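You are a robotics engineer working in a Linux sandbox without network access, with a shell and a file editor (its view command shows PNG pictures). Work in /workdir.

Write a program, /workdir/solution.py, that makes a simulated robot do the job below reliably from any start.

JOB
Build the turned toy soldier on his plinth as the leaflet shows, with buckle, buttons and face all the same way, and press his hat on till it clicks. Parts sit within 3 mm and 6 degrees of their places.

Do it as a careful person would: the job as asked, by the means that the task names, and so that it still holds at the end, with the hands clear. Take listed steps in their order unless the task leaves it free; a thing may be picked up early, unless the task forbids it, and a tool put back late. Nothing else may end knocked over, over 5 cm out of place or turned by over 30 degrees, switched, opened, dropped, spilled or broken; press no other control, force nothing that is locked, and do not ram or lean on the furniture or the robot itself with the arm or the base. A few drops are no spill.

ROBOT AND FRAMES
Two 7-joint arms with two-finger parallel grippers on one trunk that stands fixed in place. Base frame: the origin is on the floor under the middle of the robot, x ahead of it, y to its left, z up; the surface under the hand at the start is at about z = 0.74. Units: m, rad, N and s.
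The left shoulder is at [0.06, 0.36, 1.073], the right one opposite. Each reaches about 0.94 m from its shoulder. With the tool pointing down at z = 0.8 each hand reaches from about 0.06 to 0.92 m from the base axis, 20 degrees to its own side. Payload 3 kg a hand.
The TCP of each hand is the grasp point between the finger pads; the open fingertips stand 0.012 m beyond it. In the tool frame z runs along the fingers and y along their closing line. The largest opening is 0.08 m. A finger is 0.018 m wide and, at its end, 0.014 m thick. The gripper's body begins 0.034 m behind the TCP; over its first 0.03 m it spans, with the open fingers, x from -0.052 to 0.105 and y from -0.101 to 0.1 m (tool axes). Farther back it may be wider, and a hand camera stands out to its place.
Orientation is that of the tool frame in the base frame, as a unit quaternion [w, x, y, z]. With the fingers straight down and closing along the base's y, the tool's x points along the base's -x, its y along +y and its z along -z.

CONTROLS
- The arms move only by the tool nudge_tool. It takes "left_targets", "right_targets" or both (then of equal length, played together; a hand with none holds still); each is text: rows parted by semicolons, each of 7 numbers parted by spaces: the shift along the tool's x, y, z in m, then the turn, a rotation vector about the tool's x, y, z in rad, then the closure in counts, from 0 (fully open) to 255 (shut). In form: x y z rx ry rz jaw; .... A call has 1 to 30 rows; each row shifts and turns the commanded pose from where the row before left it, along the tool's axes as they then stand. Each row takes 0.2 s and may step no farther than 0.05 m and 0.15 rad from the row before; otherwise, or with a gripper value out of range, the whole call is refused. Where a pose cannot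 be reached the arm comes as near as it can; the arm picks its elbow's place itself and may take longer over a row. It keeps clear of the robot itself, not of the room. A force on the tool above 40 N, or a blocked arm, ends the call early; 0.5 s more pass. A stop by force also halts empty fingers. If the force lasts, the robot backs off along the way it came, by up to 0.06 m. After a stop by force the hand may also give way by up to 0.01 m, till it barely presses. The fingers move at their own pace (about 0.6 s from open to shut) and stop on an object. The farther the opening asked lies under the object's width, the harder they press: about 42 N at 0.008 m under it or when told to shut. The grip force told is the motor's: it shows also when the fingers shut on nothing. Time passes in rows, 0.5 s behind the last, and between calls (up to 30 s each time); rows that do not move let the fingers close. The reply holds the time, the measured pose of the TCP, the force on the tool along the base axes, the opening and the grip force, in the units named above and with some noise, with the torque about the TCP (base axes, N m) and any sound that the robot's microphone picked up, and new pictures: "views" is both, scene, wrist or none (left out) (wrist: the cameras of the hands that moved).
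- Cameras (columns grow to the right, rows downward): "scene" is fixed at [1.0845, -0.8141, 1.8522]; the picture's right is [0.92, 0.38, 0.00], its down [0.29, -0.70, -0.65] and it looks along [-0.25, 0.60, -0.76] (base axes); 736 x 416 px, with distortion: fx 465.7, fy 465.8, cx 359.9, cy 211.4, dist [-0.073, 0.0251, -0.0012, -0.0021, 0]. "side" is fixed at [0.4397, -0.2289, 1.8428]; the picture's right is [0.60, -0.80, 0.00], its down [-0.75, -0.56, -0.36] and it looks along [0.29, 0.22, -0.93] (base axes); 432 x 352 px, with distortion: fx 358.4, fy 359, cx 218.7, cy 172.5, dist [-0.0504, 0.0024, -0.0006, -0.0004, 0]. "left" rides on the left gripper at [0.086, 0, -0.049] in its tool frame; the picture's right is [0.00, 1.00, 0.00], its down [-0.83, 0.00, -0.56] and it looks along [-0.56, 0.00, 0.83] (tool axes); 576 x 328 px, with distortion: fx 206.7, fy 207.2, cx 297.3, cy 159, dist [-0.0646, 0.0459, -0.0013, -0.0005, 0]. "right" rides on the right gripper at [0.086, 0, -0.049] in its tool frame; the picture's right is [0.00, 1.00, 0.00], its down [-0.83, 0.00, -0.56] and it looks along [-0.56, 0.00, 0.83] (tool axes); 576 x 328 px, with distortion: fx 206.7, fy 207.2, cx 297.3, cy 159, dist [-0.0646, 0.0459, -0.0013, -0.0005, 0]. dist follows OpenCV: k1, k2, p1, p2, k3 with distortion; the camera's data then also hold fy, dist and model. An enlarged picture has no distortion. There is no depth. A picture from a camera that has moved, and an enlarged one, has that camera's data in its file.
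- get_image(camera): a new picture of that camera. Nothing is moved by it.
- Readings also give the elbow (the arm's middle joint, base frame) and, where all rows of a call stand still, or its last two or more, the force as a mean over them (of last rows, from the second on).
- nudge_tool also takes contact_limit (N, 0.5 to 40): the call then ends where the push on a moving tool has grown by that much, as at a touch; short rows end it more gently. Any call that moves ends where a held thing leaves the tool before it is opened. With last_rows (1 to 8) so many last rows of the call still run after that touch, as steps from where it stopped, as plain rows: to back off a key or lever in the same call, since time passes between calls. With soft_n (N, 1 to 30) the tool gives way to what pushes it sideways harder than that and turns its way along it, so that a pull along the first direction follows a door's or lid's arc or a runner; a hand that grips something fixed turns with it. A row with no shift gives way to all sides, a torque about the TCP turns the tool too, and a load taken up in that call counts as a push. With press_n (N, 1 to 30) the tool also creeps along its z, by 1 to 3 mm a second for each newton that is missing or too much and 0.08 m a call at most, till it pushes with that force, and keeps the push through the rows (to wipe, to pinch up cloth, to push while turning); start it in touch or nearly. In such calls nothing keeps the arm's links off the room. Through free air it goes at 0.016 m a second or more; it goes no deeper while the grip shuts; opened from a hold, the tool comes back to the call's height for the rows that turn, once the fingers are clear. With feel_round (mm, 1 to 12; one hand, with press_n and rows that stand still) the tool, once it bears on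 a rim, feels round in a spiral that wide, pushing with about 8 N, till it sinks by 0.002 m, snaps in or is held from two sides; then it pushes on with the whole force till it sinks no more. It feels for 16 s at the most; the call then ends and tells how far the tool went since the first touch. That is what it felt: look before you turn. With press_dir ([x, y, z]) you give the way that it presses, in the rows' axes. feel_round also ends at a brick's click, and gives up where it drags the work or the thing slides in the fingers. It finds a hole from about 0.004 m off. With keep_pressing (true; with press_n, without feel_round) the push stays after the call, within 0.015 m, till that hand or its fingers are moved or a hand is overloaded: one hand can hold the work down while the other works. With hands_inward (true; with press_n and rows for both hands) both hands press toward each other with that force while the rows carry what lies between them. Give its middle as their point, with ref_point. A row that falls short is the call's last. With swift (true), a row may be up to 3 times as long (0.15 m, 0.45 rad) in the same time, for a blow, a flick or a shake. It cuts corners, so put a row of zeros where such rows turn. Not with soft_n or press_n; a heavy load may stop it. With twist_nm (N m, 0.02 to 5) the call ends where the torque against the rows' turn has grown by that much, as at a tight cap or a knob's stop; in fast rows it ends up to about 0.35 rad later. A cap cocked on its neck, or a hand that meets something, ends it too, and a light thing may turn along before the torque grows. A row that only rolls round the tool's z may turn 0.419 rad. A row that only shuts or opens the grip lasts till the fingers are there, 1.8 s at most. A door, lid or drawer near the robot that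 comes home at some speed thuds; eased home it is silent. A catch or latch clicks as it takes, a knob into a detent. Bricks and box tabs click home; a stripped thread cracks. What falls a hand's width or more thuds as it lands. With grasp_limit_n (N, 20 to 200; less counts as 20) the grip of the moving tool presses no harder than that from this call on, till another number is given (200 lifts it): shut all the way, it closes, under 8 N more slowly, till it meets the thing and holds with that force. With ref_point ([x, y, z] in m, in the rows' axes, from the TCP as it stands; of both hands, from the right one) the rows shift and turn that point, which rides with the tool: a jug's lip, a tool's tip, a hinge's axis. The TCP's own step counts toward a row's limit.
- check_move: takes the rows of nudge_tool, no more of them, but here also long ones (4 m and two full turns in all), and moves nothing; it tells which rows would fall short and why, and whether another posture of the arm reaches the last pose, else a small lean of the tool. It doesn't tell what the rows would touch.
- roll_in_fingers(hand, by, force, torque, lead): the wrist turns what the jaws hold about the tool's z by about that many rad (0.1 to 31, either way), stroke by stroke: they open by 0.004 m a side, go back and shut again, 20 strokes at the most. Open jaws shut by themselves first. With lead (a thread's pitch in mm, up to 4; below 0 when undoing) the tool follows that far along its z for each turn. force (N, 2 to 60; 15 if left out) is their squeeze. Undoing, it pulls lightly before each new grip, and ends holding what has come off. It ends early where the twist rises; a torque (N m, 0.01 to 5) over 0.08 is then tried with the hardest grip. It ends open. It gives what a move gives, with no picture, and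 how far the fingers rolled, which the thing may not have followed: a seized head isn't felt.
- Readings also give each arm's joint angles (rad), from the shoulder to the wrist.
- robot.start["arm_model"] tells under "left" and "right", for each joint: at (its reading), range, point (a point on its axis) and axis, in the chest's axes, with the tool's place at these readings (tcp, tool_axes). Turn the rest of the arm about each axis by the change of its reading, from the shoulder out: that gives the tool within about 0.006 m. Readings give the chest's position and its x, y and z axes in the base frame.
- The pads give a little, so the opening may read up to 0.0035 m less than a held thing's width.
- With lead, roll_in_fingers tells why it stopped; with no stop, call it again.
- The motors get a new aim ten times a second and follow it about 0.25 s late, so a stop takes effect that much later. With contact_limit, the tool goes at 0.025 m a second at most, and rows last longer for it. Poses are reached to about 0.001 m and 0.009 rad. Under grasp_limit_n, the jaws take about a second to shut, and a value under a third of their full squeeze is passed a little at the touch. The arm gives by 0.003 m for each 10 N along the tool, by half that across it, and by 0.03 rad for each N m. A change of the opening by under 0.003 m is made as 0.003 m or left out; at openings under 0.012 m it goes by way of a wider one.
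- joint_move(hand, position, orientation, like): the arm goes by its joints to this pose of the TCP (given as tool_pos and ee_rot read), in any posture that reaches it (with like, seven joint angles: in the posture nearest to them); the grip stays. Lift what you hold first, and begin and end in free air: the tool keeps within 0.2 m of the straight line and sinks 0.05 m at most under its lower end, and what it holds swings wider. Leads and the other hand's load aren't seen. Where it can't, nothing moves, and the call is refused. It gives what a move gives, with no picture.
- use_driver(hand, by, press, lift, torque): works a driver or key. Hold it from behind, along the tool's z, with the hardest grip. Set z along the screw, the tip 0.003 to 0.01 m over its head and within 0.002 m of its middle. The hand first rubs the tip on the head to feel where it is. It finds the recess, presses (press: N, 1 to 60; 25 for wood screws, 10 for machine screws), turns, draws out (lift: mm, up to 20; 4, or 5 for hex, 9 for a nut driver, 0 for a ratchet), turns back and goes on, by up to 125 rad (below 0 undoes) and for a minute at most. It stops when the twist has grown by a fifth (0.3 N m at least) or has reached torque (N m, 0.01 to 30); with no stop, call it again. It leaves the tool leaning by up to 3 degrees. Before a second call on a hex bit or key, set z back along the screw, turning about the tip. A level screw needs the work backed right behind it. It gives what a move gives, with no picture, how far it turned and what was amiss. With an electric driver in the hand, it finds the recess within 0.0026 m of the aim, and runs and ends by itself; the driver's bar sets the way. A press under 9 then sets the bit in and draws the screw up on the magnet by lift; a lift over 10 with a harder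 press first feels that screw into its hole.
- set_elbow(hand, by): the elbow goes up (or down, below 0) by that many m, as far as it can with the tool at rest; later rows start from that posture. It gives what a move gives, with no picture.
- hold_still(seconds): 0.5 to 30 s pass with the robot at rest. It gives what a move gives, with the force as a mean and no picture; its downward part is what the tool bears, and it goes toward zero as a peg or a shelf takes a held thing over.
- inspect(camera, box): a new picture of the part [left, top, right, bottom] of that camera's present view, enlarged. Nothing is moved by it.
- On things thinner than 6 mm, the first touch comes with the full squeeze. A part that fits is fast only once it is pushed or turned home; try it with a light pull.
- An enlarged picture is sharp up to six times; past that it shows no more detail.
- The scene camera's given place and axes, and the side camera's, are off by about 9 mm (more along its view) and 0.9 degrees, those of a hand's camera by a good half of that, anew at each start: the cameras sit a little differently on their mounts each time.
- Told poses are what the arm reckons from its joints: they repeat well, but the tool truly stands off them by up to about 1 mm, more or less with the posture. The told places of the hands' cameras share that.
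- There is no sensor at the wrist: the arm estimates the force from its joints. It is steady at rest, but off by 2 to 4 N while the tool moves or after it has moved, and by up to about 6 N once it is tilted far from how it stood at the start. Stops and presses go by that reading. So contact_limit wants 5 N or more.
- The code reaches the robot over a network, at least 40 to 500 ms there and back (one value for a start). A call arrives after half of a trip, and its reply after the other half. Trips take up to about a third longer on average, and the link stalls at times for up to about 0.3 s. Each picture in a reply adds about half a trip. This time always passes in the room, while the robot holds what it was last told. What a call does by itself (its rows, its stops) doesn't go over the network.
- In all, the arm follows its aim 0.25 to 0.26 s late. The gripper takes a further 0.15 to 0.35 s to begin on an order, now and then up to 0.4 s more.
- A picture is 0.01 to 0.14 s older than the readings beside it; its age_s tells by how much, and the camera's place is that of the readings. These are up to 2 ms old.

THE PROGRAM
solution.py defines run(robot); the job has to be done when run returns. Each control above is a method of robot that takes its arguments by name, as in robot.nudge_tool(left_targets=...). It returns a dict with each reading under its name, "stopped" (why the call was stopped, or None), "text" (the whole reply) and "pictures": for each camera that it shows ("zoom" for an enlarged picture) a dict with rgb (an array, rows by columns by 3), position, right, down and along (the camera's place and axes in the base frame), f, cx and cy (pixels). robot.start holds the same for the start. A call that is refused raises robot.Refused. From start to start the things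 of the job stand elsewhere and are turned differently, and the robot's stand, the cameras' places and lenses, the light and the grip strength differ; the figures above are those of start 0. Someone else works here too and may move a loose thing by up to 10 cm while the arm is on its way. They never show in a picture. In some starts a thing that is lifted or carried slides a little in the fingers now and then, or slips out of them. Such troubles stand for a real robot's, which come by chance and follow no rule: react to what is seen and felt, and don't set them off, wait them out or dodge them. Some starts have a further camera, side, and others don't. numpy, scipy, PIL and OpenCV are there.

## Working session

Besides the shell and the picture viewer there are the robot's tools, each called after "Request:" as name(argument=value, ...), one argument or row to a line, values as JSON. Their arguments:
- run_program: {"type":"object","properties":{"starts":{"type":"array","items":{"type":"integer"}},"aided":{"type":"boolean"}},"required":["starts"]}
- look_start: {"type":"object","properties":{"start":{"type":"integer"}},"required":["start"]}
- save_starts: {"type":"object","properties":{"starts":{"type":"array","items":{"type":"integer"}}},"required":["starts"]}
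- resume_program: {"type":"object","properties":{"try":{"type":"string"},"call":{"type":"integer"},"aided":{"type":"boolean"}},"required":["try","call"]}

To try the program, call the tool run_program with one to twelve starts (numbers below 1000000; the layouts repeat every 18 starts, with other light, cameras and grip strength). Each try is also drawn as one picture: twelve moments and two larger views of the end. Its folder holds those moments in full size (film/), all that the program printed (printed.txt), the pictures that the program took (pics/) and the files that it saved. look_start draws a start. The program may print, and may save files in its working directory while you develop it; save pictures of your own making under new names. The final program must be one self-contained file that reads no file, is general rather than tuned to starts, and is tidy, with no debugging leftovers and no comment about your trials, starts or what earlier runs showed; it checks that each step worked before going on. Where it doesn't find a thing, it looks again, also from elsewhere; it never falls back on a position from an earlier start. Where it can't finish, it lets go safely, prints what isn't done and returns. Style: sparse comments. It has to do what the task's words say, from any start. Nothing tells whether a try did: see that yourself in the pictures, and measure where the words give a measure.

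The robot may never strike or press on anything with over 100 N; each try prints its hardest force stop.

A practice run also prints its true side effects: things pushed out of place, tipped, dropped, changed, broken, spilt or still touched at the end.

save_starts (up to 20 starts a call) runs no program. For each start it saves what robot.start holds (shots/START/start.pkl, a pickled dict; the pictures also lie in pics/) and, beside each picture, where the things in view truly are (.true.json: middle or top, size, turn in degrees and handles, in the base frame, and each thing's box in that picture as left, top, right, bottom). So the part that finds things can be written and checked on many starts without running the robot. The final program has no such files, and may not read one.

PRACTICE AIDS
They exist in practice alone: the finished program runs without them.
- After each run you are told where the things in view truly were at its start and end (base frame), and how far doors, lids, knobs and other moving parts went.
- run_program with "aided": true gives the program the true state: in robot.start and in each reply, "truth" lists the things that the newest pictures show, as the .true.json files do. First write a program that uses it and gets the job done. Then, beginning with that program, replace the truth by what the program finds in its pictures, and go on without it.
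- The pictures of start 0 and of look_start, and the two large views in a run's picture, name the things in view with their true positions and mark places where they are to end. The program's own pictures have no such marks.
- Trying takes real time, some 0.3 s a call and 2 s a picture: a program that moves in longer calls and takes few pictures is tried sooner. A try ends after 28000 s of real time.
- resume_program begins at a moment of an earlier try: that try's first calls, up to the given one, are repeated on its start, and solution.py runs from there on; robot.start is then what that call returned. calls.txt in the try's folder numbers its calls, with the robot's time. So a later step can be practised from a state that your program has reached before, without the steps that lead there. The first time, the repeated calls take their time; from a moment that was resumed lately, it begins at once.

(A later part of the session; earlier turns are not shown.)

```bash
cd /workdir; cat src/c_vision.py src/e1_room.py
```

```text
# ---------------------------------------------------------------- pictures

class View:
    """An undistorted picture, its camera's pose, and the things known to stand in the way."""

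    def __init__(self, rgb, f, centre, camera, blockers=(), wood=None, tool=None):
        self.rgb, self.f, self.centre, self.camera = rgb, f, np.array(centre), camera
        self.blockers, self.wood, self.tool = list(blockers), wood, tool
        self.smooth = cv2.GaussianBlur(rgb.astype(np.float32), (0, 0), 0.7)
        self.fields = {}

    def project(self, points):
        p = (points - self.camera[:3, 3]) @ self.camera[:3, :3]
        return self.centre + self.f * p[..., :2] / np.maximum(p[..., 2:], 1e-3)

    def scale(self, point):
        """Pixels for each metre at the point."""
        return self.f / max((point - self.camera[:3, 3]) @ self.camera[:3, 2], 0.02)

    def slopes(self, points, normal):
        """How fast each point's image moves along its normal as the point moves."""
        p = (points - self.camera[:3, 3]) @ self.camera[:3, :3]
        return self.f / p[:, 2:] * np.c_[normal, -(normal * p[:, :2]).sum(1) / p[:, 2]] @ self.camera[:3, :3].T

    def tints(self):
        r, g, b = np.moveaxis(np.log(cv2.GaussianBlur(self.smooth, (0, 0), 0.6) + 6), -1, 0)
        return np.dstack([b - r, r + b - 2 * g, (r + g + b) / 3])

    @cached_property
    def paints(self):
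        """For each paint and pixel: how likely that paint is, beside the likeliest."""
        tints = self.tints() - self.wood
        odds = np.array([(1 + (((tints - p[:3]) / p[3:]) ** 2).sum(2) / 8) ** -5 / p[3:].prod() ** 0.7 for p in PAINTS])
        return np.sqrt(odds / odds.max(0)).astype(np.float16)

    def edge_field(self, tolerance):
        """For eight directions: how clear an edge lies within so many pixels."""
        if tolerance not in self.fields:
            dx, dy = (cv2.Sobel(self.smooth, -1, k, 1 - k) / 8 for k in (1, 0))
            angles = np.arange(8) * np.pi / 8
            strength = np.array([contrast(dx * np.cos(a) + dy * np.sin(a), self.smooth) for a in angles], np.float32)
            clear = strength ** 2 / (1 + strength ** 2) * (strength > 0.9 * strength.max(0))
            disc = cv2.getStructuringElement(cv2.MORPH_ELLIPSE, (2 * tolerance + 1,) * 2)
            field = np.array([cv2.GaussianBlur(cv2.dilate(c, disc), (0, 0), 0.5 * tolerance) for c in clear])
            field[:, (0, -1)] = field[:, :, (0, -1)] = 0.3
            self.fields[tolerance] = field.astype(np.float16)
        return self.fields[tolerance]

    def inside(self, uv, margin=2):
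        h, w = self.rgb.shape[:2]
        return (uv[..., 0] > margin) & (uv[..., 0] < w - 1 - margin) & (uv[..., 1] > margin) & (uv[..., 1] < h - 1 - margin)


def contrast(change, colour):
    """A change of colour, measured by the faintest that counts as an edge."""
    grey = change.mean(-1)
    return np.sqrt(grey ** 2 + 2 * ((change - grey[..., None]) ** 2).sum(-1)) / (0.03 * colour.mean(-1) + 1.5)


def sample(image, uv):
    uv = uv.astype(np.float32)
    return cv2.remap(image, uv[..., 0], uv[..., 1], cv2.INTER_LINEAR, borderMode=cv2.BORDER_REPLICATE)


def hidden(points, eye, shape, T, margin):
    """Which points the shape at T hides from the eye."""
    back = inv(T)
    points, eye = apply(back, points), apply(back, eye)
    way = unit(eye - points)
    along = ((shape.middle - points) * way).sum(1)
    room = (shape.size + 0.002) ** 2 - ((shape.middle - points) ** 2).sum(1) + along ** 2
    half = np.sqrt(np.maximum(room, 0))
    t, end = np.maximum(along - half, 0.8 * MM), np.minimum(along + half, np.linalg.norm(eye - points, axis=1))
    live, out = np.flatnonzero((room > 0) & (t < end)), np.zeros(len(points), bool)
    for _ in range(40):
        if not len(live):
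            break
        d = shape.distance(points[live] + way[live] * t[live, None])
        out[live[d < margin]] = True
        t[live] += np.maximum(0.8 * d, 0.3 * MM + 0.08 * np.minimum(t[live], 0.015))
        live = live[(d >= margin) & (t[live] < end[live])]
    return out


def visible(view, shape, T, points, margin=0.6 * MM):
    world, eye = apply(T, points), view.camera[:3, 3]
    keep = np.flatnonzero(view.inside(view.project(world)))
    for other, at, gap in [(shape, T, -0.12 * MM)] + [(s, at, margin) for s, at in view.blockers]:
        keep = keep[~hidden(world[keep], eye, other, at, gap)]
    return keep


def outline(view, shape, T, count=400):
    """Points on the edges that the view should show: place, direction and weight."""
    e = shape.edges
    to_eye = unit(apply(inv(T), view.camera[:3, 3]) - (e[:, :3] + e[:, 3:6]) / 2)
    a, b = (e[:, 6:9] * to_eye).sum(1), (e[:, 9:12] * to_eye).sum(1)
    weight = np.where(a * b < 0, 1.0, e[:, 12] * (a > 0))
    k = np.flatnonzero(weight)
    length = np.linalg.norm(np.cross(e[k, 3:6] - e[k, :3], to_eye[k]), axis=1)
    total = np.cumsum(length)
    at = (np.arange(count) + 0.5) / count * total[-1]
    i = np.searchsorted(total, at)
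    k, s = k[i], ((total[i] - at) / length[i])[:, None]
    points = e[k, :3] * s + e[k, 3:6] * (1 - s)
    keep = visible(view, shape, T, points)
    return points[keep], unit(e[k, 3:6] - e[k, :3])[keep], weight[k][keep]


def across(view, T, points, ways):
    world = apply(T, points)
    uv = view.project(world)
    t = unit(view.project(world + 1e-4 * ways @ T[:3, :3].T) - uv)
    return uv, np.c_[-t[:, 1], t[:, 0]]


def find_edges(view, uv, normal, reach):
    """The offset along each normal to the likeliest edge, and how clear that edge is."""
    step = 0.5 if reach < 6 else 1.0
    s = np.arange(-np.ceil(reach / step) - 2, np.ceil(reach / step) + 3) * step
    line = uv[:, None] + s[None, :, None] * normal[:, None]
    side = normal[:, None, ::-1] * [1.2, -1.2]
    colour = (sample(view.smooth, line - side) + sample(view.smooth, line) + sample(view.smooth, line + side)) / 3
    change = (colour[:, 2:] - colour[:, :-2]) / (2 * step)
    g = contrast(change, np.zeros(3))
    mid, strength = g[:, 1:-1], contrast(change[:, 1:-1], colour[:, 2:-2])
    clear = strength ** 2 / (1 + strength ** 2)
    peak = (mid >= g[:, :-2]) & (mid > g[:, 2:])
    score = peak * clear * strength ** 0.25 * np.exp(-(s[2:-2] / reach) ** 2)
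    rows, k = np.arange(len(uv)), score.argmax(1)
    lo, top, hi = g[rows, k], g[rows, k + 1], g[rows, k + 2]
    offset = s[k + 2] + step * np.clip((lo - hi) / (2 * np.minimum(lo - 2 * top + hi, -1e-6)), -1, 1)
    return offset, clear[rows, k] * peak[rows, k]


def pick_out(layers, layer, uv):
    u, v = np.moveaxis(np.round(uv).astype(int), -1, 0)
    return layers[layer, v.clip(0, layers.shape[1] - 1), u.clip(0, layers.shape[2] - 1)]


def edge_match(shapes, T, views, shifts, tolerance, count=90):
    """How well the outline agrees with the pictures' edges after each of the shifts."""
    found, wanted = np.zeros(len(shifts)), 1e-9
    for shape, view in zip(shapes, views):
        points, ways, weight = outline(view, shape, T, count)
        if len(points):
            normal = across(view, T, points, ways)[1]
            layer = np.round(np.arctan2(normal[:, 1], normal[:, 0]) * 8 / np.pi).astype(int) % 8
            field = view.edge_field(max(1, round(tolerance * view.scale(apply(T, shape.middle)))))
            found += pick_out(field, layer, view.project(apply(T, points) + shifts[:, None])) @ weight
            wanted += weight.sum()
    return found / wanted


def paint_match(shape, T, views, shifts=np.zeros((1, 3)), count=70):
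    """How well the paints agree with the pictures' colours; small patches count for more than their size."""
    found, wanted = np.zeros(len(shifts)), 1e-9
    spots, paint = shape.spots, shape.spots[:, 7].astype(int)
    for view in views:
        facing = (spots[:, 3:6] * unit(apply(inv(T), view.camera[:3, 3]) - spots[:, :3])).sum(1)
        area = spots[:, 6] * facing * (facing > 0.25)
        total = np.cumsum(area / (np.bincount(paint, area)[paint] + 2e-5) ** 0.4)
        k = np.searchsorted(total, (np.arange(count) + 0.5) / count * total[-1])
        k = k[visible(view, shape, T, spots[k, :3])]
        found += pick_out(view.paints, paint[k], view.project(apply(T, spots[k, :3]) + shifts[:, None])).sum(1, float)
        wanted += len(k)
    return found / wanted


def lattice(extent, step):
    axes = [np.arange(-(n := int(e / s + 0.5)), n + 1) * s for e, s in zip(extent, np.broadcast_to(step, 3))]
    return np.stack(np.meshgrid(*axes), -1).reshape(-1, 3)


def fit(shapes, T, views, doubt, reaches, slack=0.2 * MM, axes=np.eye(3), expected=None):
    """Lays the outline on the edges in the views. Gives the pose and the share of the outline found.

    The doubt is that of the expected place and turn along the axes; each view may be off by the slack."""
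    expected, middle = T if expected is None else expected, shapes[0].middle
    frame = np.kron(np.eye(2), axes)
    firmness = frame @ np.diag(np.asarray(doubt, float) ** -2) @ frame.T
    nudges, share = np.zeros((len(views), 3)), 0.0
    for reach in reaches:
        seen, found, wanted = [], 0.0, 1e-9
        for k, (shape, view) in enumerate(zip(shapes, views)):
            at, scale = shifted(T, nudges[k]), view.scale(apply(T, middle))
            points, ways, weight = outline(view, shape, at, 300 if len(shape.edges) < 3000 else 800)
            if len(points) > 10:
                uv, normal = across(view, at, points, ways)
                offset, clear = find_edges(view, uv, normal, max(reach * scale, 1.5))
                noise = np.hypot(0.4, 0.05 * MM * scale)
                seen.append((k, points, uv + offset[:, None] * normal, normal, 0.15 * weight * clear / noise ** 2,
                             max(reach * scale / 3, noise)))
                found += (weight * clear) @ (abs(offset) < max(1.0, 0.2 * MM * scale))
                wanted += weight.sum()
        share = found / wanted
        for _ in range(4):
            pivot = apply(T, middle)
            H = np.eye(6 + nudges.size) / slack ** 2
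            H[:6, :6] = firmness
            b = H @ np.r_[apply(expected, middle) - pivot, rotvec(expected[:3, :3] @ T[:3, :3].T), -nudges.ravel()]
            for k, points, target, normal, weight, spread_px in seen:
                world = apply(T, points)
                miss = ((target - views[k].project(world + nudges[k])) * normal).sum(1)
                g = views[k].slopes(world, normal)
                J, w = np.c_[g, np.cross(world - pivot, g), g], weight / (1 + (miss / spread_px) ** 2) ** 2
                rows = np.r_[:6, 6 + 3 * k:9 + 3 * k]
                H[np.ix_(rows, rows)] += J.T @ (J * w[:, None])
                b[rows] += J.T @ (w * miss)
            x = np.linalg.solve(H, b)
            T = pose(pivot + x[:3], rot(x[3:6])) @ pose(-pivot) @ T
            nudges += x[6:].reshape(-1, 3)
    return T, share


class FingerLines:
    middle, size = np.zeros(3), 0.0

    def __init__(self, width):
        ends = np.concatenate([(FINGER_EDGES + np.tile([0, width / 2, 0], 2)) * np.tile([1, s, 1], 2) for s in SIDES])
        self.edges = np.c_[ends, np.tile([*-MOUNT[:3, 2], *-MOUNT[:3, 2], 1], (len(ends), 1))]

    def distance(self, points):
        return np.ones(len(points))


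def true_mount(views, widths):
    """Where the camera truly sits on the hand, from views of the fingers at several openings."""
    views = [View(v.rgb, v.f, v.centre, np.eye(4)) for v in views]
    lines, told = [FingerLines(w) for w in widths], inv(MOUNT)
    shifts = lattice((0.015, 0.015, 0.028), (0.0013, 0.0013, 0.002))
    T = shifted(told, shifts[edge_match(lines, told, views, shifts, 0.8 * MM).argmax()])
    T, share = fit(lines, T, views, [0.02] * 3 + [0.015] * 3, np.array([2, 1.5, 1, 0.6, 0.4, 0.3, 0.3]) * MM, 0.02 * MM)
    return inv(T), share
# ---------------------------------------------------------------- what is in the way

@dataclass(eq=False)
class Thing:
    kind: str
    T: np.ndarray
    score: float = 1.0
    built: bool = False
    berth: float = 0.004
    shape: Shape = None

    def __post_init__(self):
        self.shape = self.shape or SHAPES[self.kind]

    @property
    def middle(self):
        return apply(self.T, self.shape.middle)


class Assembly:
    """Several things as one shape, in the base frame. Only those that are shown have an outline."""

    def __init__(self, things, shown):
        self.parts = [(t.shape, inv(t.T), t.middle) for t in things]
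        self.edges = np.concatenate([np.c_[apply(t.T, e[:, :3]), apply(t.T, e[:, 3:6]), e[:, 6:9] @ t.T[:3, :3].T,
                                           e[:, 9:12] @ t.T[:3, :3].T, e[:, 12]] for t in shown for e in [t.shape.edges]])
        self.spots = np.concatenate([np.c_[apply(t.T, s[:, :3]), s[:, 3:6] @ t.T[:3, :3].T, s[:, 6:]]
                                     for t in shown for s in [t.shape.spots]])
        self.middle = np.mean([t.middle for t in shown], axis=0)
        self.size = max(np.linalg.norm(t.middle - self.middle) + t.shape.size for t in things)

    def distance(self, points):
        out = np.ones(len(points))
        for shape, back, middle in self.parts:
            d = np.linalg.norm(points - middle, axis=1) - shape.size
            if (d < 0.003).any():
                d[d < 0.003] = shape.distance(apply(back, points[d < 0.003]))
            out = np.minimum(out, d)
        return out


def as_one(things, shown=None):
    return Thing("soldier", np.eye(4), shape=Assembly(things, shown or things))


def finger_solids(width):
    w = width / 2 / MM
    return [box((-x, min(s * (w + a), s * (w + b)), z0), (x, max(s * (w + a), s * (w + b)), z1), paint)
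            for s in (1, -1)
            for x, a, b, z0, z1, paint in ((9, 0, 14, -9, 12, BLACK), (10, 5, 21, -19, -9, STEEL),
                                           (10.5, 10, 26, -35, -19, STEEL))]


def skin(solids, step):
    """Points all over the surfaces of boxes."""
    out = []
    for s in solids:
        low, high = np.r_[-s.core, s.z[0]], np.r_[s.core, s.z[-1]]
        g = np.stack(np.meshgrid(*(np.linspace(a, b, int((b - a) / step) + 2) for a, b in zip(low, high))), -1)
        g = g.reshape(-1, 3)
        out.append(apply(s.frame, g[((g == low) | (g == high)).any(1)]))
    return np.concatenate(out)


PALM = [box((-21, -102, -60), (21, 102, -34), STEEL), box((-32, -100, -105), (32, 100, -60), STEEL),
        box((-52, -17, -85), (-21, 17, -45), BLACK), box((30, -7, -92), (80, 7, -66), BLACK),
        Solid([(0.01, -13, BLACK), (0.01, 13, BLACK)], (90, 0, -60), (13, 14), 4, rot_y(-34 * DEG))]
PALM_POINTS = {True: skin(PALM, 0.012), False: skin(PALM, 0.05)}
PALM_SHAPE, PALM_LOW, PALM_HIGH = Shape(PALM), PALM_POINTS[False].min(0) - 0.02, PALM_POINTS[False].max(0) + 0.02
FINGER_POINTS = {True: skin(finger_solids(1e-6), 0.005), False: skin(finger_solids(1e-6), 1)}


def finger_points(width, dense=True):
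    p = FINGER_POINTS[dense]
    return p + np.sign(p[:, 1:2]) * [0, width / 2, 0]


@lru_cache(None)
def fingers_shape(width_mm):
    return Shape(finger_solids(width_mm * MM))


def spread(poses, points):
    return points @ poses[:, :3, :3].transpose(0, 2, 1) + poses[:, None, :3, 3]


class Room:
    def __init__(self):
        self.things, self.mishaps = [], []
        self.top, self.wall, self.brink = None, 0.49, -0.68

    def gap(self, points, skip=(), far=0.03):
        """Each point's distance from the nearest obstacle, up to far."""
        p = points.reshape(-1, 3)
        table = np.hypot(np.maximum(TABLE_FRONT - p[:, 0], 0), np.maximum(p[:, 2] - TABLE, 0))
        gap = np.where(table > 0, table, p[:, 2] - TABLE)
        gap = np.minimum(np.minimum(gap, far), np.minimum(self.wall - p[:, 1], p[:, 1] - self.brink))
        for thing in self.things:
            if thing not in skip:
                near = np.flatnonzero(((p - thing.middle) ** 2).sum(1) < (thing.shape.size + far) ** 2)
                if len(near):
                    d = thing.shape.distance(apply(inv(thing.T), p[near]))
                    gap[near] = np.minimum(gap[near], d - thing.berth)
        return gap.reshape(points.shape[:-1])

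    def palm_gap(self, tools, skip):
        """For tool poses close to one another, how far the gripper's body and its camera stay clear."""
        gap = self.gap(spread(tools, PALM_POINTS[False]), skip, far=0.012).min(1)
        middle = tools[:, :3, 3].mean(0) - 0.06 * tools[0, :3, 2]
        for thing in self.things:
            if thing not in skip and np.linalg.norm(thing.middle - middle) < thing.shape.size + 0.18:
                points = apply(thing.T, thing.shape.corners)
                points = points[np.linalg.norm(points - middle, axis=1) < 0.18]
                local = (points - tools[:, None, :3, 3]) @ tools[:, :3, :3]
                rows, _ = near = np.nonzero(((local > PALM_LOW) & (local < PALM_HIGH)).all(2))
                np.minimum.at(gap, rows, PALM_SHAPE.distance(local[near]) - thing.berth)
        return gap


def arm_balls(chain, q):
    """Balls (middle, radius) that fill the arm from the elbow on; the last three fill the hand."""
    T, p, axes = chain.forward(q)
    elbow, wrist = p[:, 3], p[:, 5]
    balls = [(elbow + s * 0.05 * axes[:, 3], 0.068) for s in SIDES]
    balls += [(elbow + s * (wrist - elbow), 0.075) for s in (0.25, 0.5, 0.75)]
    balls += [(wrist + s * 0.065 * axes[:, 5], 0.06) for s in (1, 0, -1)]
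    balls += [(T[:, :3] @ (x, y, -z, 1), r) for x, y, z, r in (
        (0, 0, 0.135, 0.06), (0, 0, 0.2, 0.055), (0, 0, 0.26, 0.055), (0, 0.06, 0.05, 0.075), (0, -0.06, 0.05, 0.075),
        (0.06, 0, 0.05, 0.075))]
    return np.stack([np.c_[middle, np.full(len(q), r)] for middle, r in balls], 1), T
```

```bash
cd /workdir; cat src/f_hand.py; cat dbg.py
```

```text
# ---------------------------------------------------------------- one arm, its hand and its camera

class Trouble(Exception):
    """A step did not work out and may be tried anew."""


def shortest_way(postures, tolls, clear):
    """The shortest chain of clear ways from the first posture to the second, or None."""
    length, checked = np.abs(postures[:, None] - postures).max(-1) + tolls + tolls[:, None], set()
    for _ in range(400):
        cost, onward = dijkstra(length, indices=1, return_predecessors=True)
        if np.isinf(cost[0]):
            break
        way = [0]
        while way[-1] != 1:
            way.append(onward[way[-1]])
        for a, b in sorted(set(zip(way, way[1:])) - checked):
            if not clear(postures[a], postures[b]):
                length[a, b] = length[b, a] = np.inf
                break
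            checked.add((a, b))
        else:
            return postures[way[1:]]
    return None


class Hand:
    def __init__(self, robot, name, room):
        self.robot, self.name, self.room = robot, name, room
        start = robot.start
        self.chain = Chain(start["arm_model"][name], pose(start["chest position"], np.array(start["chest axes"]).T))
        self.side = 1 if name == "left" else -1
        self.lens = start["pictures"][name]
        self.mount, self.wood, self.offset = MOUNT, None, np.zeros(3)
        self.jaw, self.opening, self.load, self.held, self.snapped = 0, WIDEST, None, 0.0, False
        self.partner, self.refused = np.zeros((0, 4)), []
        self.rng = np.random.default_rng(0)
        self.note(start)
        self.aim = self.tcp

    def note(self, reply):
        w, x, y, z = reply[self.name + "_ee_rot"]
        self.told = pose(reply[self.name + "_tool_pos"], Rotation.from_quat([x, y, z, w]).as_matrix())
        self.q = np.array(reply[self.name + "_joint angles"])
        self.width = reply[self.name + "_width"]
        self.force = np.array(reply[self.name + "_wrist_force"])
        self.settled, self.parked = False, False
        self.snapped |= bool(re.search(r"heard:.*(snap|click)", reply["text"]))
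        if self.load and "left the tool" in (reply["stopped"] or ""):
            self.load = None
            raise Trouble("the part has slipped out of the fingers")
        return reply["stopped"]

    @property
    def tcp(self):
        """The tool's pose as the camera's readings have it."""
        return shifted(self.told, self.offset)

    # ---- straight moves

    def glide(self, *goals, step=0.02, **options):
        """Moves straight through the goals; returns why it was stopped, if it was."""
        rows, at = [], self.aim
        for goal in goals:
            turn = rotvec(at[:3, :3].T @ goal[:3, :3])
            shift = goal[:3, 3] - at[:3, 3]
            n = max(1, int(np.ceil(max(np.linalg.norm(shift) / step, np.linalg.norm(turn) / 0.08))))
            for _ in range(n):
                rows.append(np.r_[at[:3, :3].T @ shift / n, turn / n])
                at = at @ pose(rows[-1][:3], rot(rows[-1][3:]))
        for k in range(0, len(rows), 30):
            text = "; ".join(" ".join(f"{v:.6f}" for v in row) + f" {self.jaw}" for row in rows[k:k + 30])
            stopped = self.note(self.robot.nudge_tool(**{self.name + "_targets": text}, **options))
            if stopped:
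                self.aim = self.tcp
                return stopped
        self.aim = at
        return None

    def move(self, *goals, **options):
        stopped = self.glide(*goals, **options)
        if stopped:
            raise Trouble(stopped)

    def home_in(self, goal, point=np.zeros(3)):
        """Moves on till the point of the tool truly stands where the goal has it."""
        self.move(goal, step=0.008)
        for _ in range(3):
            miss = apply(goal, point) - apply(self.tcp, point)
            if np.linalg.norm(miss) < 0.6 * MM or np.linalg.norm(miss) > 0.005:
                break
            self.move(shifted(self.aim, 0.7 * miss))

    def open_to(self, width, **options):
        before, self.jaw = self.jaw, int(np.clip(round(255 * (1 - width / WIDEST)), 0, 255))
        if self.jaw != before:
            self.glide(self.aim, **options)

    def withdraw(self):
        """Backs out of a tight place after a mishap, and finds out whether the load is still there."""
        self.settled = False
        self.settle()
        self.aim = self.tcp
        if self.width < 0.6 * self.held:
            self.load = None
        if not self.load and self.width < self.opening:
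            self.open_to(self.opening)
        for _ in range(3):
            if not self.free(self.q[None])[0]:
                self.glide(shifted(self.aim, 0.03 * UP) if self.load else backed(self.aim, 0.025), step=0.004)

    def settle(self):
        if not self.settled:
            self.note(self.robot.hold_still(seconds=0.5))
            self.settled = True

    # ---- moves by the joints

    def postures(self, targets, tries=10, travel=0.15):
        """The best clear posture for each target, and its cost (infinite if there is none)."""
        chain, n = self.chain, len(targets)
        seeds = np.tile(self.q, (n, tries, 1))
        seeds[:, 1:] = self.rng.uniform((-0.9, 0, -1.2, 1.0, -2.6, 0, -3.4), (0.9, 1, 1.2, 2.2, 2.6, 1.3, 1.8),
                                        (n, tries - 1, 7))
        seeds[:, 1:4, :6] = (0.3, 0.6, 0.0, 1.6, 0.0, 0.8)
        seeds[:, 1:4, 6] = (0.5, -1.3, -3.0)
        q, reached = chain.solve(np.repeat(targets, tries, 0), seeds.reshape(-1, 7))
        cost = np.full(len(q), np.inf)
        if reached.any():
            cost[reached] = self.posture_cost(q[reached]) + travel * np.abs(q[reached] - self.q).max(1)
        q, cost = q.reshape(n, tries, 7), cost.reshape(n, tries)
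        best = cost.argmin(1)
        return q[np.arange(n), best], cost[np.arange(n), best]

    def arm_gap(self, q):
        """How far the arm's links stay from the room, the parked arm and refused postures; and the tool's poses."""
        balls, T = arm_balls(self.chain, q)
        gap = (self.room.gap(balls[:, :-3, :3], far=0.15) - balls[:, :-3, 3]).min(1)
        apart = np.linalg.norm(balls[:, :, None, :3] - self.partner[:, :3], axis=-1) - balls[:, :, None, 3] - self.partner[:, 3]
        for posture in self.refused:
            gap = np.minimum(gap, 0.04 * np.abs(q - posture).max(1))
        return np.minimum(gap, apart.min((1, 2), initial=1.0)), T

    def posture_cost(self, q):
        gap = self.arm_gap(q)[0]
        room = np.minimum(q - self.chain.low, self.chain.high - q)
        cost = (np.maximum(0.35 - room, 0) ** 2).sum(1) * 12 + 3 * np.maximum(0.95 - q[:, 3], 0) ** 2
        cost += 0.25 * q[:, 2] ** 2 + 0.05 * q[:, 4] ** 2 + 20 * np.maximum(0.05 - gap, 0)
        return np.where(gap > 0.008, cost, np.inf)

    def body(self, dense=True):
        points = [PALM_POINTS[dense], finger_points(self.width, dense)]
        if self.load:
            points.append(apply(self.load.T, self.load.shape.spots[::5 if dense else 30, :3]))
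        return np.concatenate(points)

    def way_clear(self, a, b, wary=False):
        """Whether the way between two postures is clear, or at least no tighter than near its ends.

        A wary way also keeps the load well over the table."""
        travelled = np.linspace(0, np.abs(b - a).max(), int(np.abs(b - a).max() / 0.04) + 2)
        arm, T = self.arm_gap(np.linspace(a, b, len(travelled)))
        inside = within(self.room.top, T[:, :3, 3]) if wary else np.zeros(1)
        if inside.min() < min(inside[0], inside[-1], 0.1) - 0.015:
            return False
        for dense in (False, True):
            gap = np.minimum(arm + 0.01, self.room.gap(spread(T, self.body(dense))).min(1))
            wanted = np.minimum(gap[0] + 0.05 * travelled, gap[-1] + 0.05 * travelled[::-1]) - 0.002
            if (gap < np.minimum(wanted, 0.022) - (0 if dense else 0.02)).any():
                return False
        return True

    def waypoints(self, ends):
        """Free postures above both ends of a way and between them, and some scattered about those."""
        frames, raised = self.chain.forward(ends)[0], []
        for rise, back, T in itertools.product((0.04, 0.08, 0.14, 0.2, 0.28), (0.0, 0.5, 1.0), frames):
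            raised.append(shifted(T, rise * (UP + back * unit((self.chain.shoulder - T[:3, 3]) * [1, 1, 0]))))
        q, reached = self.chain.solve(np.array(raised), np.tile(ends, (15, 1)))
        between = np.tile(np.linspace(*ends, 6)[1:-1], (4, 1))
        frames = self.chain.forward(between)[0]
        line = np.linspace(*self.chain.forward(ends)[0][:, :3, 3], 6)[1:-1]
        frames[:, :3, 3] = np.concatenate([line + rise * UP for rise in (0.03, 0.08, 0.14, 0.22)])
        between, found = self.chain.solve(frames, between)
        scattered = np.linspace(*ends, 60)[self.rng.permutation(60)] + self.rng.normal((0, -0.3, 0, 0, 0, 0, 0), 0.25, (60, 7))
        q = np.r_[q[reached], between[found], np.clip(scattered, self.chain.low + 0.15, self.chain.high - 0.15)]
        return q[self.free(q, 0.008) & (q[:, 3] > ELBOW_STRAIGHTEST)][:55]

    def route(self, goal):
        """Postures to pass through on a clear way to the goal posture."""
        if self.way_clear(self.q, goal, bool(self.load)):
            return [goal]
        ends = np.array([self.q, goal])
        for wary in (True, False, False)[not self.load:]:
            stops = np.r_[ends, self.waypoints(ends)]
            places = self.chain.forward(stops)[0][:, :3, 3]
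            rise, inside = np.maximum(places[:, 2] - places[:2, 2].max(), 0), within(self.room.top, places) if wary else np.zeros(len(stops))
            good = (rise < 0.32) & (inside > min(*inside[:2], 0.1) - 0.015)
            way = shortest_way(stops[good], 0.15 + 4 * rise[good], partial(self.way_clear, wary=wary))
            if way is not None:
                return way
        raise Trouble(f"no clear way for the {self.name} arm")

    def free(self, q, spare=0.0):
        arm, T = self.arm_gap(q)
        return (arm > 0.01) & (self.room.gap(spread(T, self.body())).min(1) > 0.012 + spare)

    def swing_to(self, goal, frame=None):
        """Goes by the joints, in halves where the way is long, bowed or refused; tells whether it got there."""
        frames = self.chain.forward(np.linspace(self.q, goal, 9))[0]
        way, span = frames[:, :3, 3], np.abs(goal - self.q).max()
        bow = np.linalg.norm(way - np.linspace(way[0], way[-1], 9), axis=1).max()
        if span < 1.6 and bow < 0.1 and way[:, 2].min() > way[::8, 2].min() - 0.03:
            aim = frames[-1] if frame is None else frame
            x, y, z, w = Rotation.from_matrix(aim[:3, :3]).as_quat().tolist()
            try:
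                stopped = self.note(self.robot.joint_move(hand=self.name, position=(aim[:3, 3] - self.offset).tolist(),
                                                          orientation=[w, x, y, z], like=goal.tolist()))
            except self.robot.Refused:
                if span < 0.5:
                    self.refused.append(goal)
                    return False
            else:
                self.aim = self.tcp if stopped else aim
                if stopped:
                    raise Trouble(stopped)
                return frame is not None or np.abs(goal - self.q).max() < 0.2
        return self.swing_to((self.q + goal) / 2) and self.swing_to(goal, frame)

    def travel(self, target, near=None):
        for _ in range(5):
            q, reached = (None, [False]) if near is None else self.chain.solve(target[None], near[None], margin=0.02)
            if not reached[0] or any(np.abs(q - posture).max() < 0.1 for posture in self.refused):
                q, cost = self.postures(target[None], 24)
                if np.isinf(cost[0]):
                    break
            *stops, goal = self.route(q[0])
            if all(self.swing_to(stop) for stop in stops) and self.swing_to(goal, target):
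                return
        raise Trouble(f"out of the {self.name} arm's reach")

    def park(self):
        if not self.parked:
            self.travel(pose((0.37, 0.34 * self.side, 1.07), DOWN))
            self.parked = True

    # ---- pictures

    def pixel(self, point):
        """Where a point lies in the camera's whole picture, and how far off it is."""
        x, y, z = apply(inv(self.tcp @ self.mount), point)
        r2 = min((x * x + y * y) / z ** 2, 1.5)
        gain = (1 + self.lens["dist"][0] * r2 + self.lens["dist"][1] * r2 ** 2) * self.lens["f"] / z
        return np.array([self.lens["cx"] + gain * x, self.lens["cy"] + gain * y]), z

    def snap(self, point, radius, skip=()):
        """An enlarged picture of the ball of that radius round the point."""
        self.settle()
        centre, depth = self.pixel(point)
        size = np.array(self.lens["rgb"].shape[1::-1]) - 1
        half = size / 2 / np.clip(size[1] / 2 / (self.lens["f"] * radius / max(depth, 0.02)), 1, 6)
        centre = np.clip(centre, half, size - half)
        return self.picture([*(centre - half), *(centre + half)], skip)

    def picture(self, window=None, skip=()):
        self.settle()
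        window = window or [0, 0, *(np.array(self.lens["rgb"].shape[1::-1]) - 1)]
        shot = self.robot.inspect(camera=self.name, box=[int(round(v)) for v in window])["pictures"]["zoom"]
        tool = pose(shot["position"], squared(np.c_[shot["right"], shot["down"], shot["along"]])) @ inv(MOUNT)
        self.aim = shifted(self.aim, tool[:3, 3] - self.tcp[:3, 3])
        self.offset = tool[:3, 3] - self.told[:3, 3]
        blockers = [(fingers_shape(round(self.width / MM)), tool)]
        blockers += [(t.shape, t.T) for t in self.room.things if t not in skip and t.kind not in FLAT]
        blockers += [(RACK, t.T) for t in self.room.things if t.kind == "head board"]
        if self.load and self.load not in skip:
            blockers.append((self.load.shape, tool @ self.load.T))
        return View(shot["rgb"], shot["f"], (shot["cx"], shot["cy"]), tool @ self.mount, blockers, self.wood, tool)

    def viewpoint(self, point, distance, yaw, lean):
        """The tool's pose for a look at the point along a line that leans from the vertical."""
        R = rot_z(yaw) @ rot_y(CAMERA_PITCH - lean) @ DOWN
        sight = rot_z(yaw) @ [np.sin(lean), 0, -np.cos(lean)]
        return pose(point - distance * sight - R @ self.mount[:3, 3], R)

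    def look_at(self, thing, earlier, leans=(12, 35, 52), front=False, skip=()):
        """Goes where the thing, or its front, shows well and from a new side, and takes a picture of it."""
        point, size = thing.middle, thing.shape.size
        tools = np.array([self.viewpoint(point, distance + size, yaw * DEG, lean * DEG) for distance in (0.135, 0.19)
                          for lean in leans for yaw in range(0, 360, 30)])
        eyes = (tools @ self.mount)[:, :3, 3]
        q, cost = self.postures(tools, 5)
        cost += 8 * np.linalg.norm(eyes - point, axis=1) + 2 * abs(unit(eyes - point)[:, 2] - 0.78)
        cost += 3 * (1 + unit(eyes - point) @ thing.T[:3, 1]) * front
        if earlier:
            apart = np.arccos(np.clip(unit(eyes - point) @ unit(np.array([v.camera[:3, 3] for v in earlier]) - point).T, -1, 1))
            cost += 3 * np.maximum(1.1 - apart.min(1), 0)
        probes = apply(thing.T, thing.shape.corners[::len(thing.shape.corners) // 20])
        for k in np.argsort(cost)[:20]:
            covered = [hidden(probes, eyes[k], RACK if t.kind == "head board" else t.shape, t.T, 0.0)
                       for t in self.room.things if t is not thing and t.kind != "body board"]
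            cost[k] += 4 * np.any(covered, axis=0).mean() - 100 if self.free(q[k][None])[0] else np.inf
        if cost.min() > 0:
            raise Trouble(f"no place to look at the {thing.kind} from")
        self.travel(tools[cost.argmin()], q[cost.argmin()])
        return self.snap(point, size + 0.012, [thing, *skip])


# ================= development only
import pickle, time, traceback
np.set_printoptions(precision=1, suppress=True, linewidth=200)
ALL = []; LOG = []; VIEWS = []; NOTE = open('log.txt', 'w'); CLOCK = [0.0]
def say(*a):
    print(f'{CLOCK[0]:6.1f}', *a, file=NOTE, flush=True)
def _wrap(owner, name, after=None, before=None):
    f = getattr(owner, name) if isinstance(owner, type) else owner[name]
    def g(*a, **k):
        if before: before(*a, **k)
        r = f(*a, **k)
        if after: after(r, *a, **k)
        return r
    setattr(owner, name, g) if isinstance(owner, type) else owner.__setitem__(name, g)
def _blk(v):
    out = []
    for sh, T in v.blockers:
        n = [k for k, s in SHAPES.items() if s is sh] or (['rack'] if sh is RACK else [round(2e3 * (abs(sh.solids[0].frame[1, 3]) - 0.007))])
        out.append((n[0], T))
    return out
def _pic(v, h, *a, **k):
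    v.n = len(VIEWS); ALL[:] = ALL[-6:] + [v]; VIEWS.append(dict(jpg=cv2.imencode('.png', v.rgb)[1], f=v.f, c=v.centre, camera=v.camera, tool=v.tool, wood=v.wood, blk=_blk(v), h=h.name, q=h.q, t=CLOCK[0]))
_wrap(Hand, 'picture', _pic)
def _note(h, reply):
    CLOCK[0] = reply['clock']; r = reply['stopped']
    if r: say('  STOP', h.name, r[:90])
    for line in reply['text'].splitlines():
        if any(w in line.lower() for w in ('click', 'thud', 'sound', 'heard', 'short')) and CLOCK[0] > 0: say('  TEXT', line[:200])
_wrap(Hand, 'note', before=_note)
def _delta(T, T0, axes=np.eye(3)): return f'd {axes.T @ (T[:3,3]-T0[:3,3])*1e3} r {axes.T @ rotvec(T[:3,:3]@T0[:3,:3].T)/DEG}'
def _meas(r, th, views, doubt, slack=0, axes=np.eye(3), *a):
    ns = [getattr(v, 'n', None) or [u.n for u in ALL if u.rgb is v.rgb][0] for v in views]
    LOG.append(('measure', th.kind if th.kind in KINDS else th.shape.spec, ns, th.T, r[0], r[1]))
    m = pose(th.shape.middle)
    say('  measure', len(LOG) - 1, th.kind, ns, f'{r[1]:.2f}', _delta(r[0] @ m, (th.T if th.kind in KINDS else np.eye(4)) @ m, axes))
QUIET = [0]
_wrap(globals(), 'measure', lambda *a, **k: QUIET[0] or _meas(*a, **k))
def _held(r, th, view, usual):
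    QUIET[0] = 0; LOG.append(('held', th.kind, [view.n], th.T, r[0], r[1])); m = pose(th.shape.middle)
    say('  held', len(LOG) - 1, th.kind, [view.n], f'{r[1]:.2f}', _delta(r[0] @ m, th.T @ m, view.tool[:3, :3]))
_wrap(globals(), 'measure_held', _held, lambda *a: QUIET.__setitem__(0, 1))
class Spy:
    def __init__(self, robot): self.robot = robot
    def __getattr__(self, n): return getattr(self.robot, n)
    def joint_move(self, **k):
        h = [h for h in JOB[0].hands if h.name == k['hand']][0]; q0 = h.q
        try: r = self.robot.joint_move(**k)
        except self.robot.Refused as e:
            say('REFUSED', str(e)[:100], k['hand'], q0.round(2).tolist(), np.round(k['like'], 2).tolist(), np.round(k['position'], 3).tolist()); raise
        q = np.array(r[k['hand'] + '_joint angles'])
        if abs(q - k['like']).max() > .12 or r['stopped']: say('  ASTRAY', k['hand'], q0.round(2).tolist(), np.round(k['like'], 2).tolist(), q.round(2).tolist(), r[k['hand'] + '_tool_pos'])
        return r
def _route(r, h, goal): len(r) > 1 and say('  route', len(r), f'{time.process_time() - CPU[0]:.1f}s', bool(h.load), [(T[:3, 3] * 1e3).round().tolist() for T in h.chain.forward(np.r_[[h.q], r])[0]])
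CPU = [0]
_wrap(Hand, 'route', _route, lambda *a: CPU.__setitem__(0, time.process_time()))
_print = print
def print(*a, **k):
    import sys
    if sys.exc_info()[0] not in (None, Trouble) and 'file' not in k: say('Error', traceback.format_exc())
    _print(*a, **k)
def _pin(r, th, views):
    LOG.append(('pin', th.kind, [v.n for v in views], th.T, r.T, r.score))
    say('  pin', len(LOG) - 1, th.kind, [v.n for v in views], f'{r.score:.2f}', *((r.middle * 1e3, f'tilt {angle_between(r.T[:3,2],UP)/DEG:.1f} yaw {heading(r.T[:3,0])/DEG:.1f}') if r.T is not None else ()))
_wrap(globals(), 'pin_down', _pin)
def _glide(r, h, *goals, **k):
    if 'contact_limit' in k or 'press_n' in k :
        say('  glide', k or '', 'tcp', h.tcp[:3, 3] * 1e3, 'miss', _delta(h.tcp, goals[-1]), 'F', h.force, f'w {h.width*1e3:.1f}')
_wrap(Hand, 'glide', _glide)
def _home(r, h, goal, point=np.zeros(3)): say('  homed', (apply(h.tcp, point) - apply(goal, point)) * 1e3, 'F', h.force)
_wrap(Hand, 'home_in', _home)
def _plan(r, h, th, *a):
    say('PLAN', h.name, th.kind, None if r is None else f'cost {r.cost:.2f} rough {r.rough} w {r.grips.width*1e3:.0f} open {r.opening*1e3:.0f} toolz {(th.T@r.take)[:3,2].round(2).tolist()} -> {(r.end@r.grip)[:3,2].round(2).tolist()} end {r.end[:3,3]*1e3}')
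_wrap(globals(), 'plan_step', _plan); _wrap(globals(), 'plan_shift', _plan)
for _n in [n for n in vars(Job) if not n.startswith('_') and n not in ('use', 'built', 'loose', 'seat', 'shift_stack', 'stack', 'nearest_hand', 'builder', 'over_seat', 'close_in', 'lift', 'keep_to', 'locate_stack', 'check_hold', 'build', 'fit_furniture', 'height', 'lower')]:
    _wrap(Job, _n, before=lambda *a, _n=_n, **k: say(_n, *[x.kind for x in a if hasattr(x, 'kind')]))
def _stock(r, job, *a):
    say('  wall', job.room.wall, *[f'\n      {t.kind} {t.score:.2f} {t.middle*1e3} tilt {angle_between(t.T[:3,2],UP)/DEG:.0f}' for t in job.room.things if not t.built or t.kind == 'plinth'])
_wrap(Job, 'take_stock', _stock)
JOB = []
def _asm(r, a, things, shown): a.spec = [(t.kind, t.T.copy(), t in shown) for t in things]
_wrap(Assembly, '__init__', _asm)
_wrap(globals(), 'seat_error', lambda r, th, seat: say(f'  seat error {th.kind} {r[0]*1e3:.1f} {r[1]*1e3:.1f} {r[2]/DEG:.1f}') if r[0] < .02 else 0)
_wrap(globals(), 'plan_onward', lambda r, h, *a: say('ONWARD', r and (r.cost, r.end[:3, 3] * 1e3)))
def _open(r, h, w, **k): say(f'  open {w*1e3:.0f} -> {h.width*1e3:.1f}') if w < .079 else 0
_wrap(Hand, 'open_to', _open)
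_wrap(Job, '__init__', lambda r, j, robot: JOB.append(j))
def _trouble(self, *a):
    say('TROUBLE', *a); Exception.__init__(self, *a)
Trouble.__init__ = _trouble
_run = run
def run(robot):
    t0 = time.time(); c0 = time.process_time()
    try:
        _run(Spy(robot))
    except Exception:
        say(traceback.format_exc()); print(traceback.format_exc()[-300:])
    finally:
        print(f'done {JOB[0].done} clock {CLOCK[0]:.0f} real {time.time()-t0:.0f} cpu {time.process_time()-c0:.0f} views {len(VIEWS)}')
        pickle.dump(dict(log=LOG, views=VIEWS, things=[(t.kind, t.T, t.built, t.berth) for t in JOB[0].room.things], mounts=[h.mount for h in JOB[0].hands]), open('dbg.pkl', 'wb'))
```

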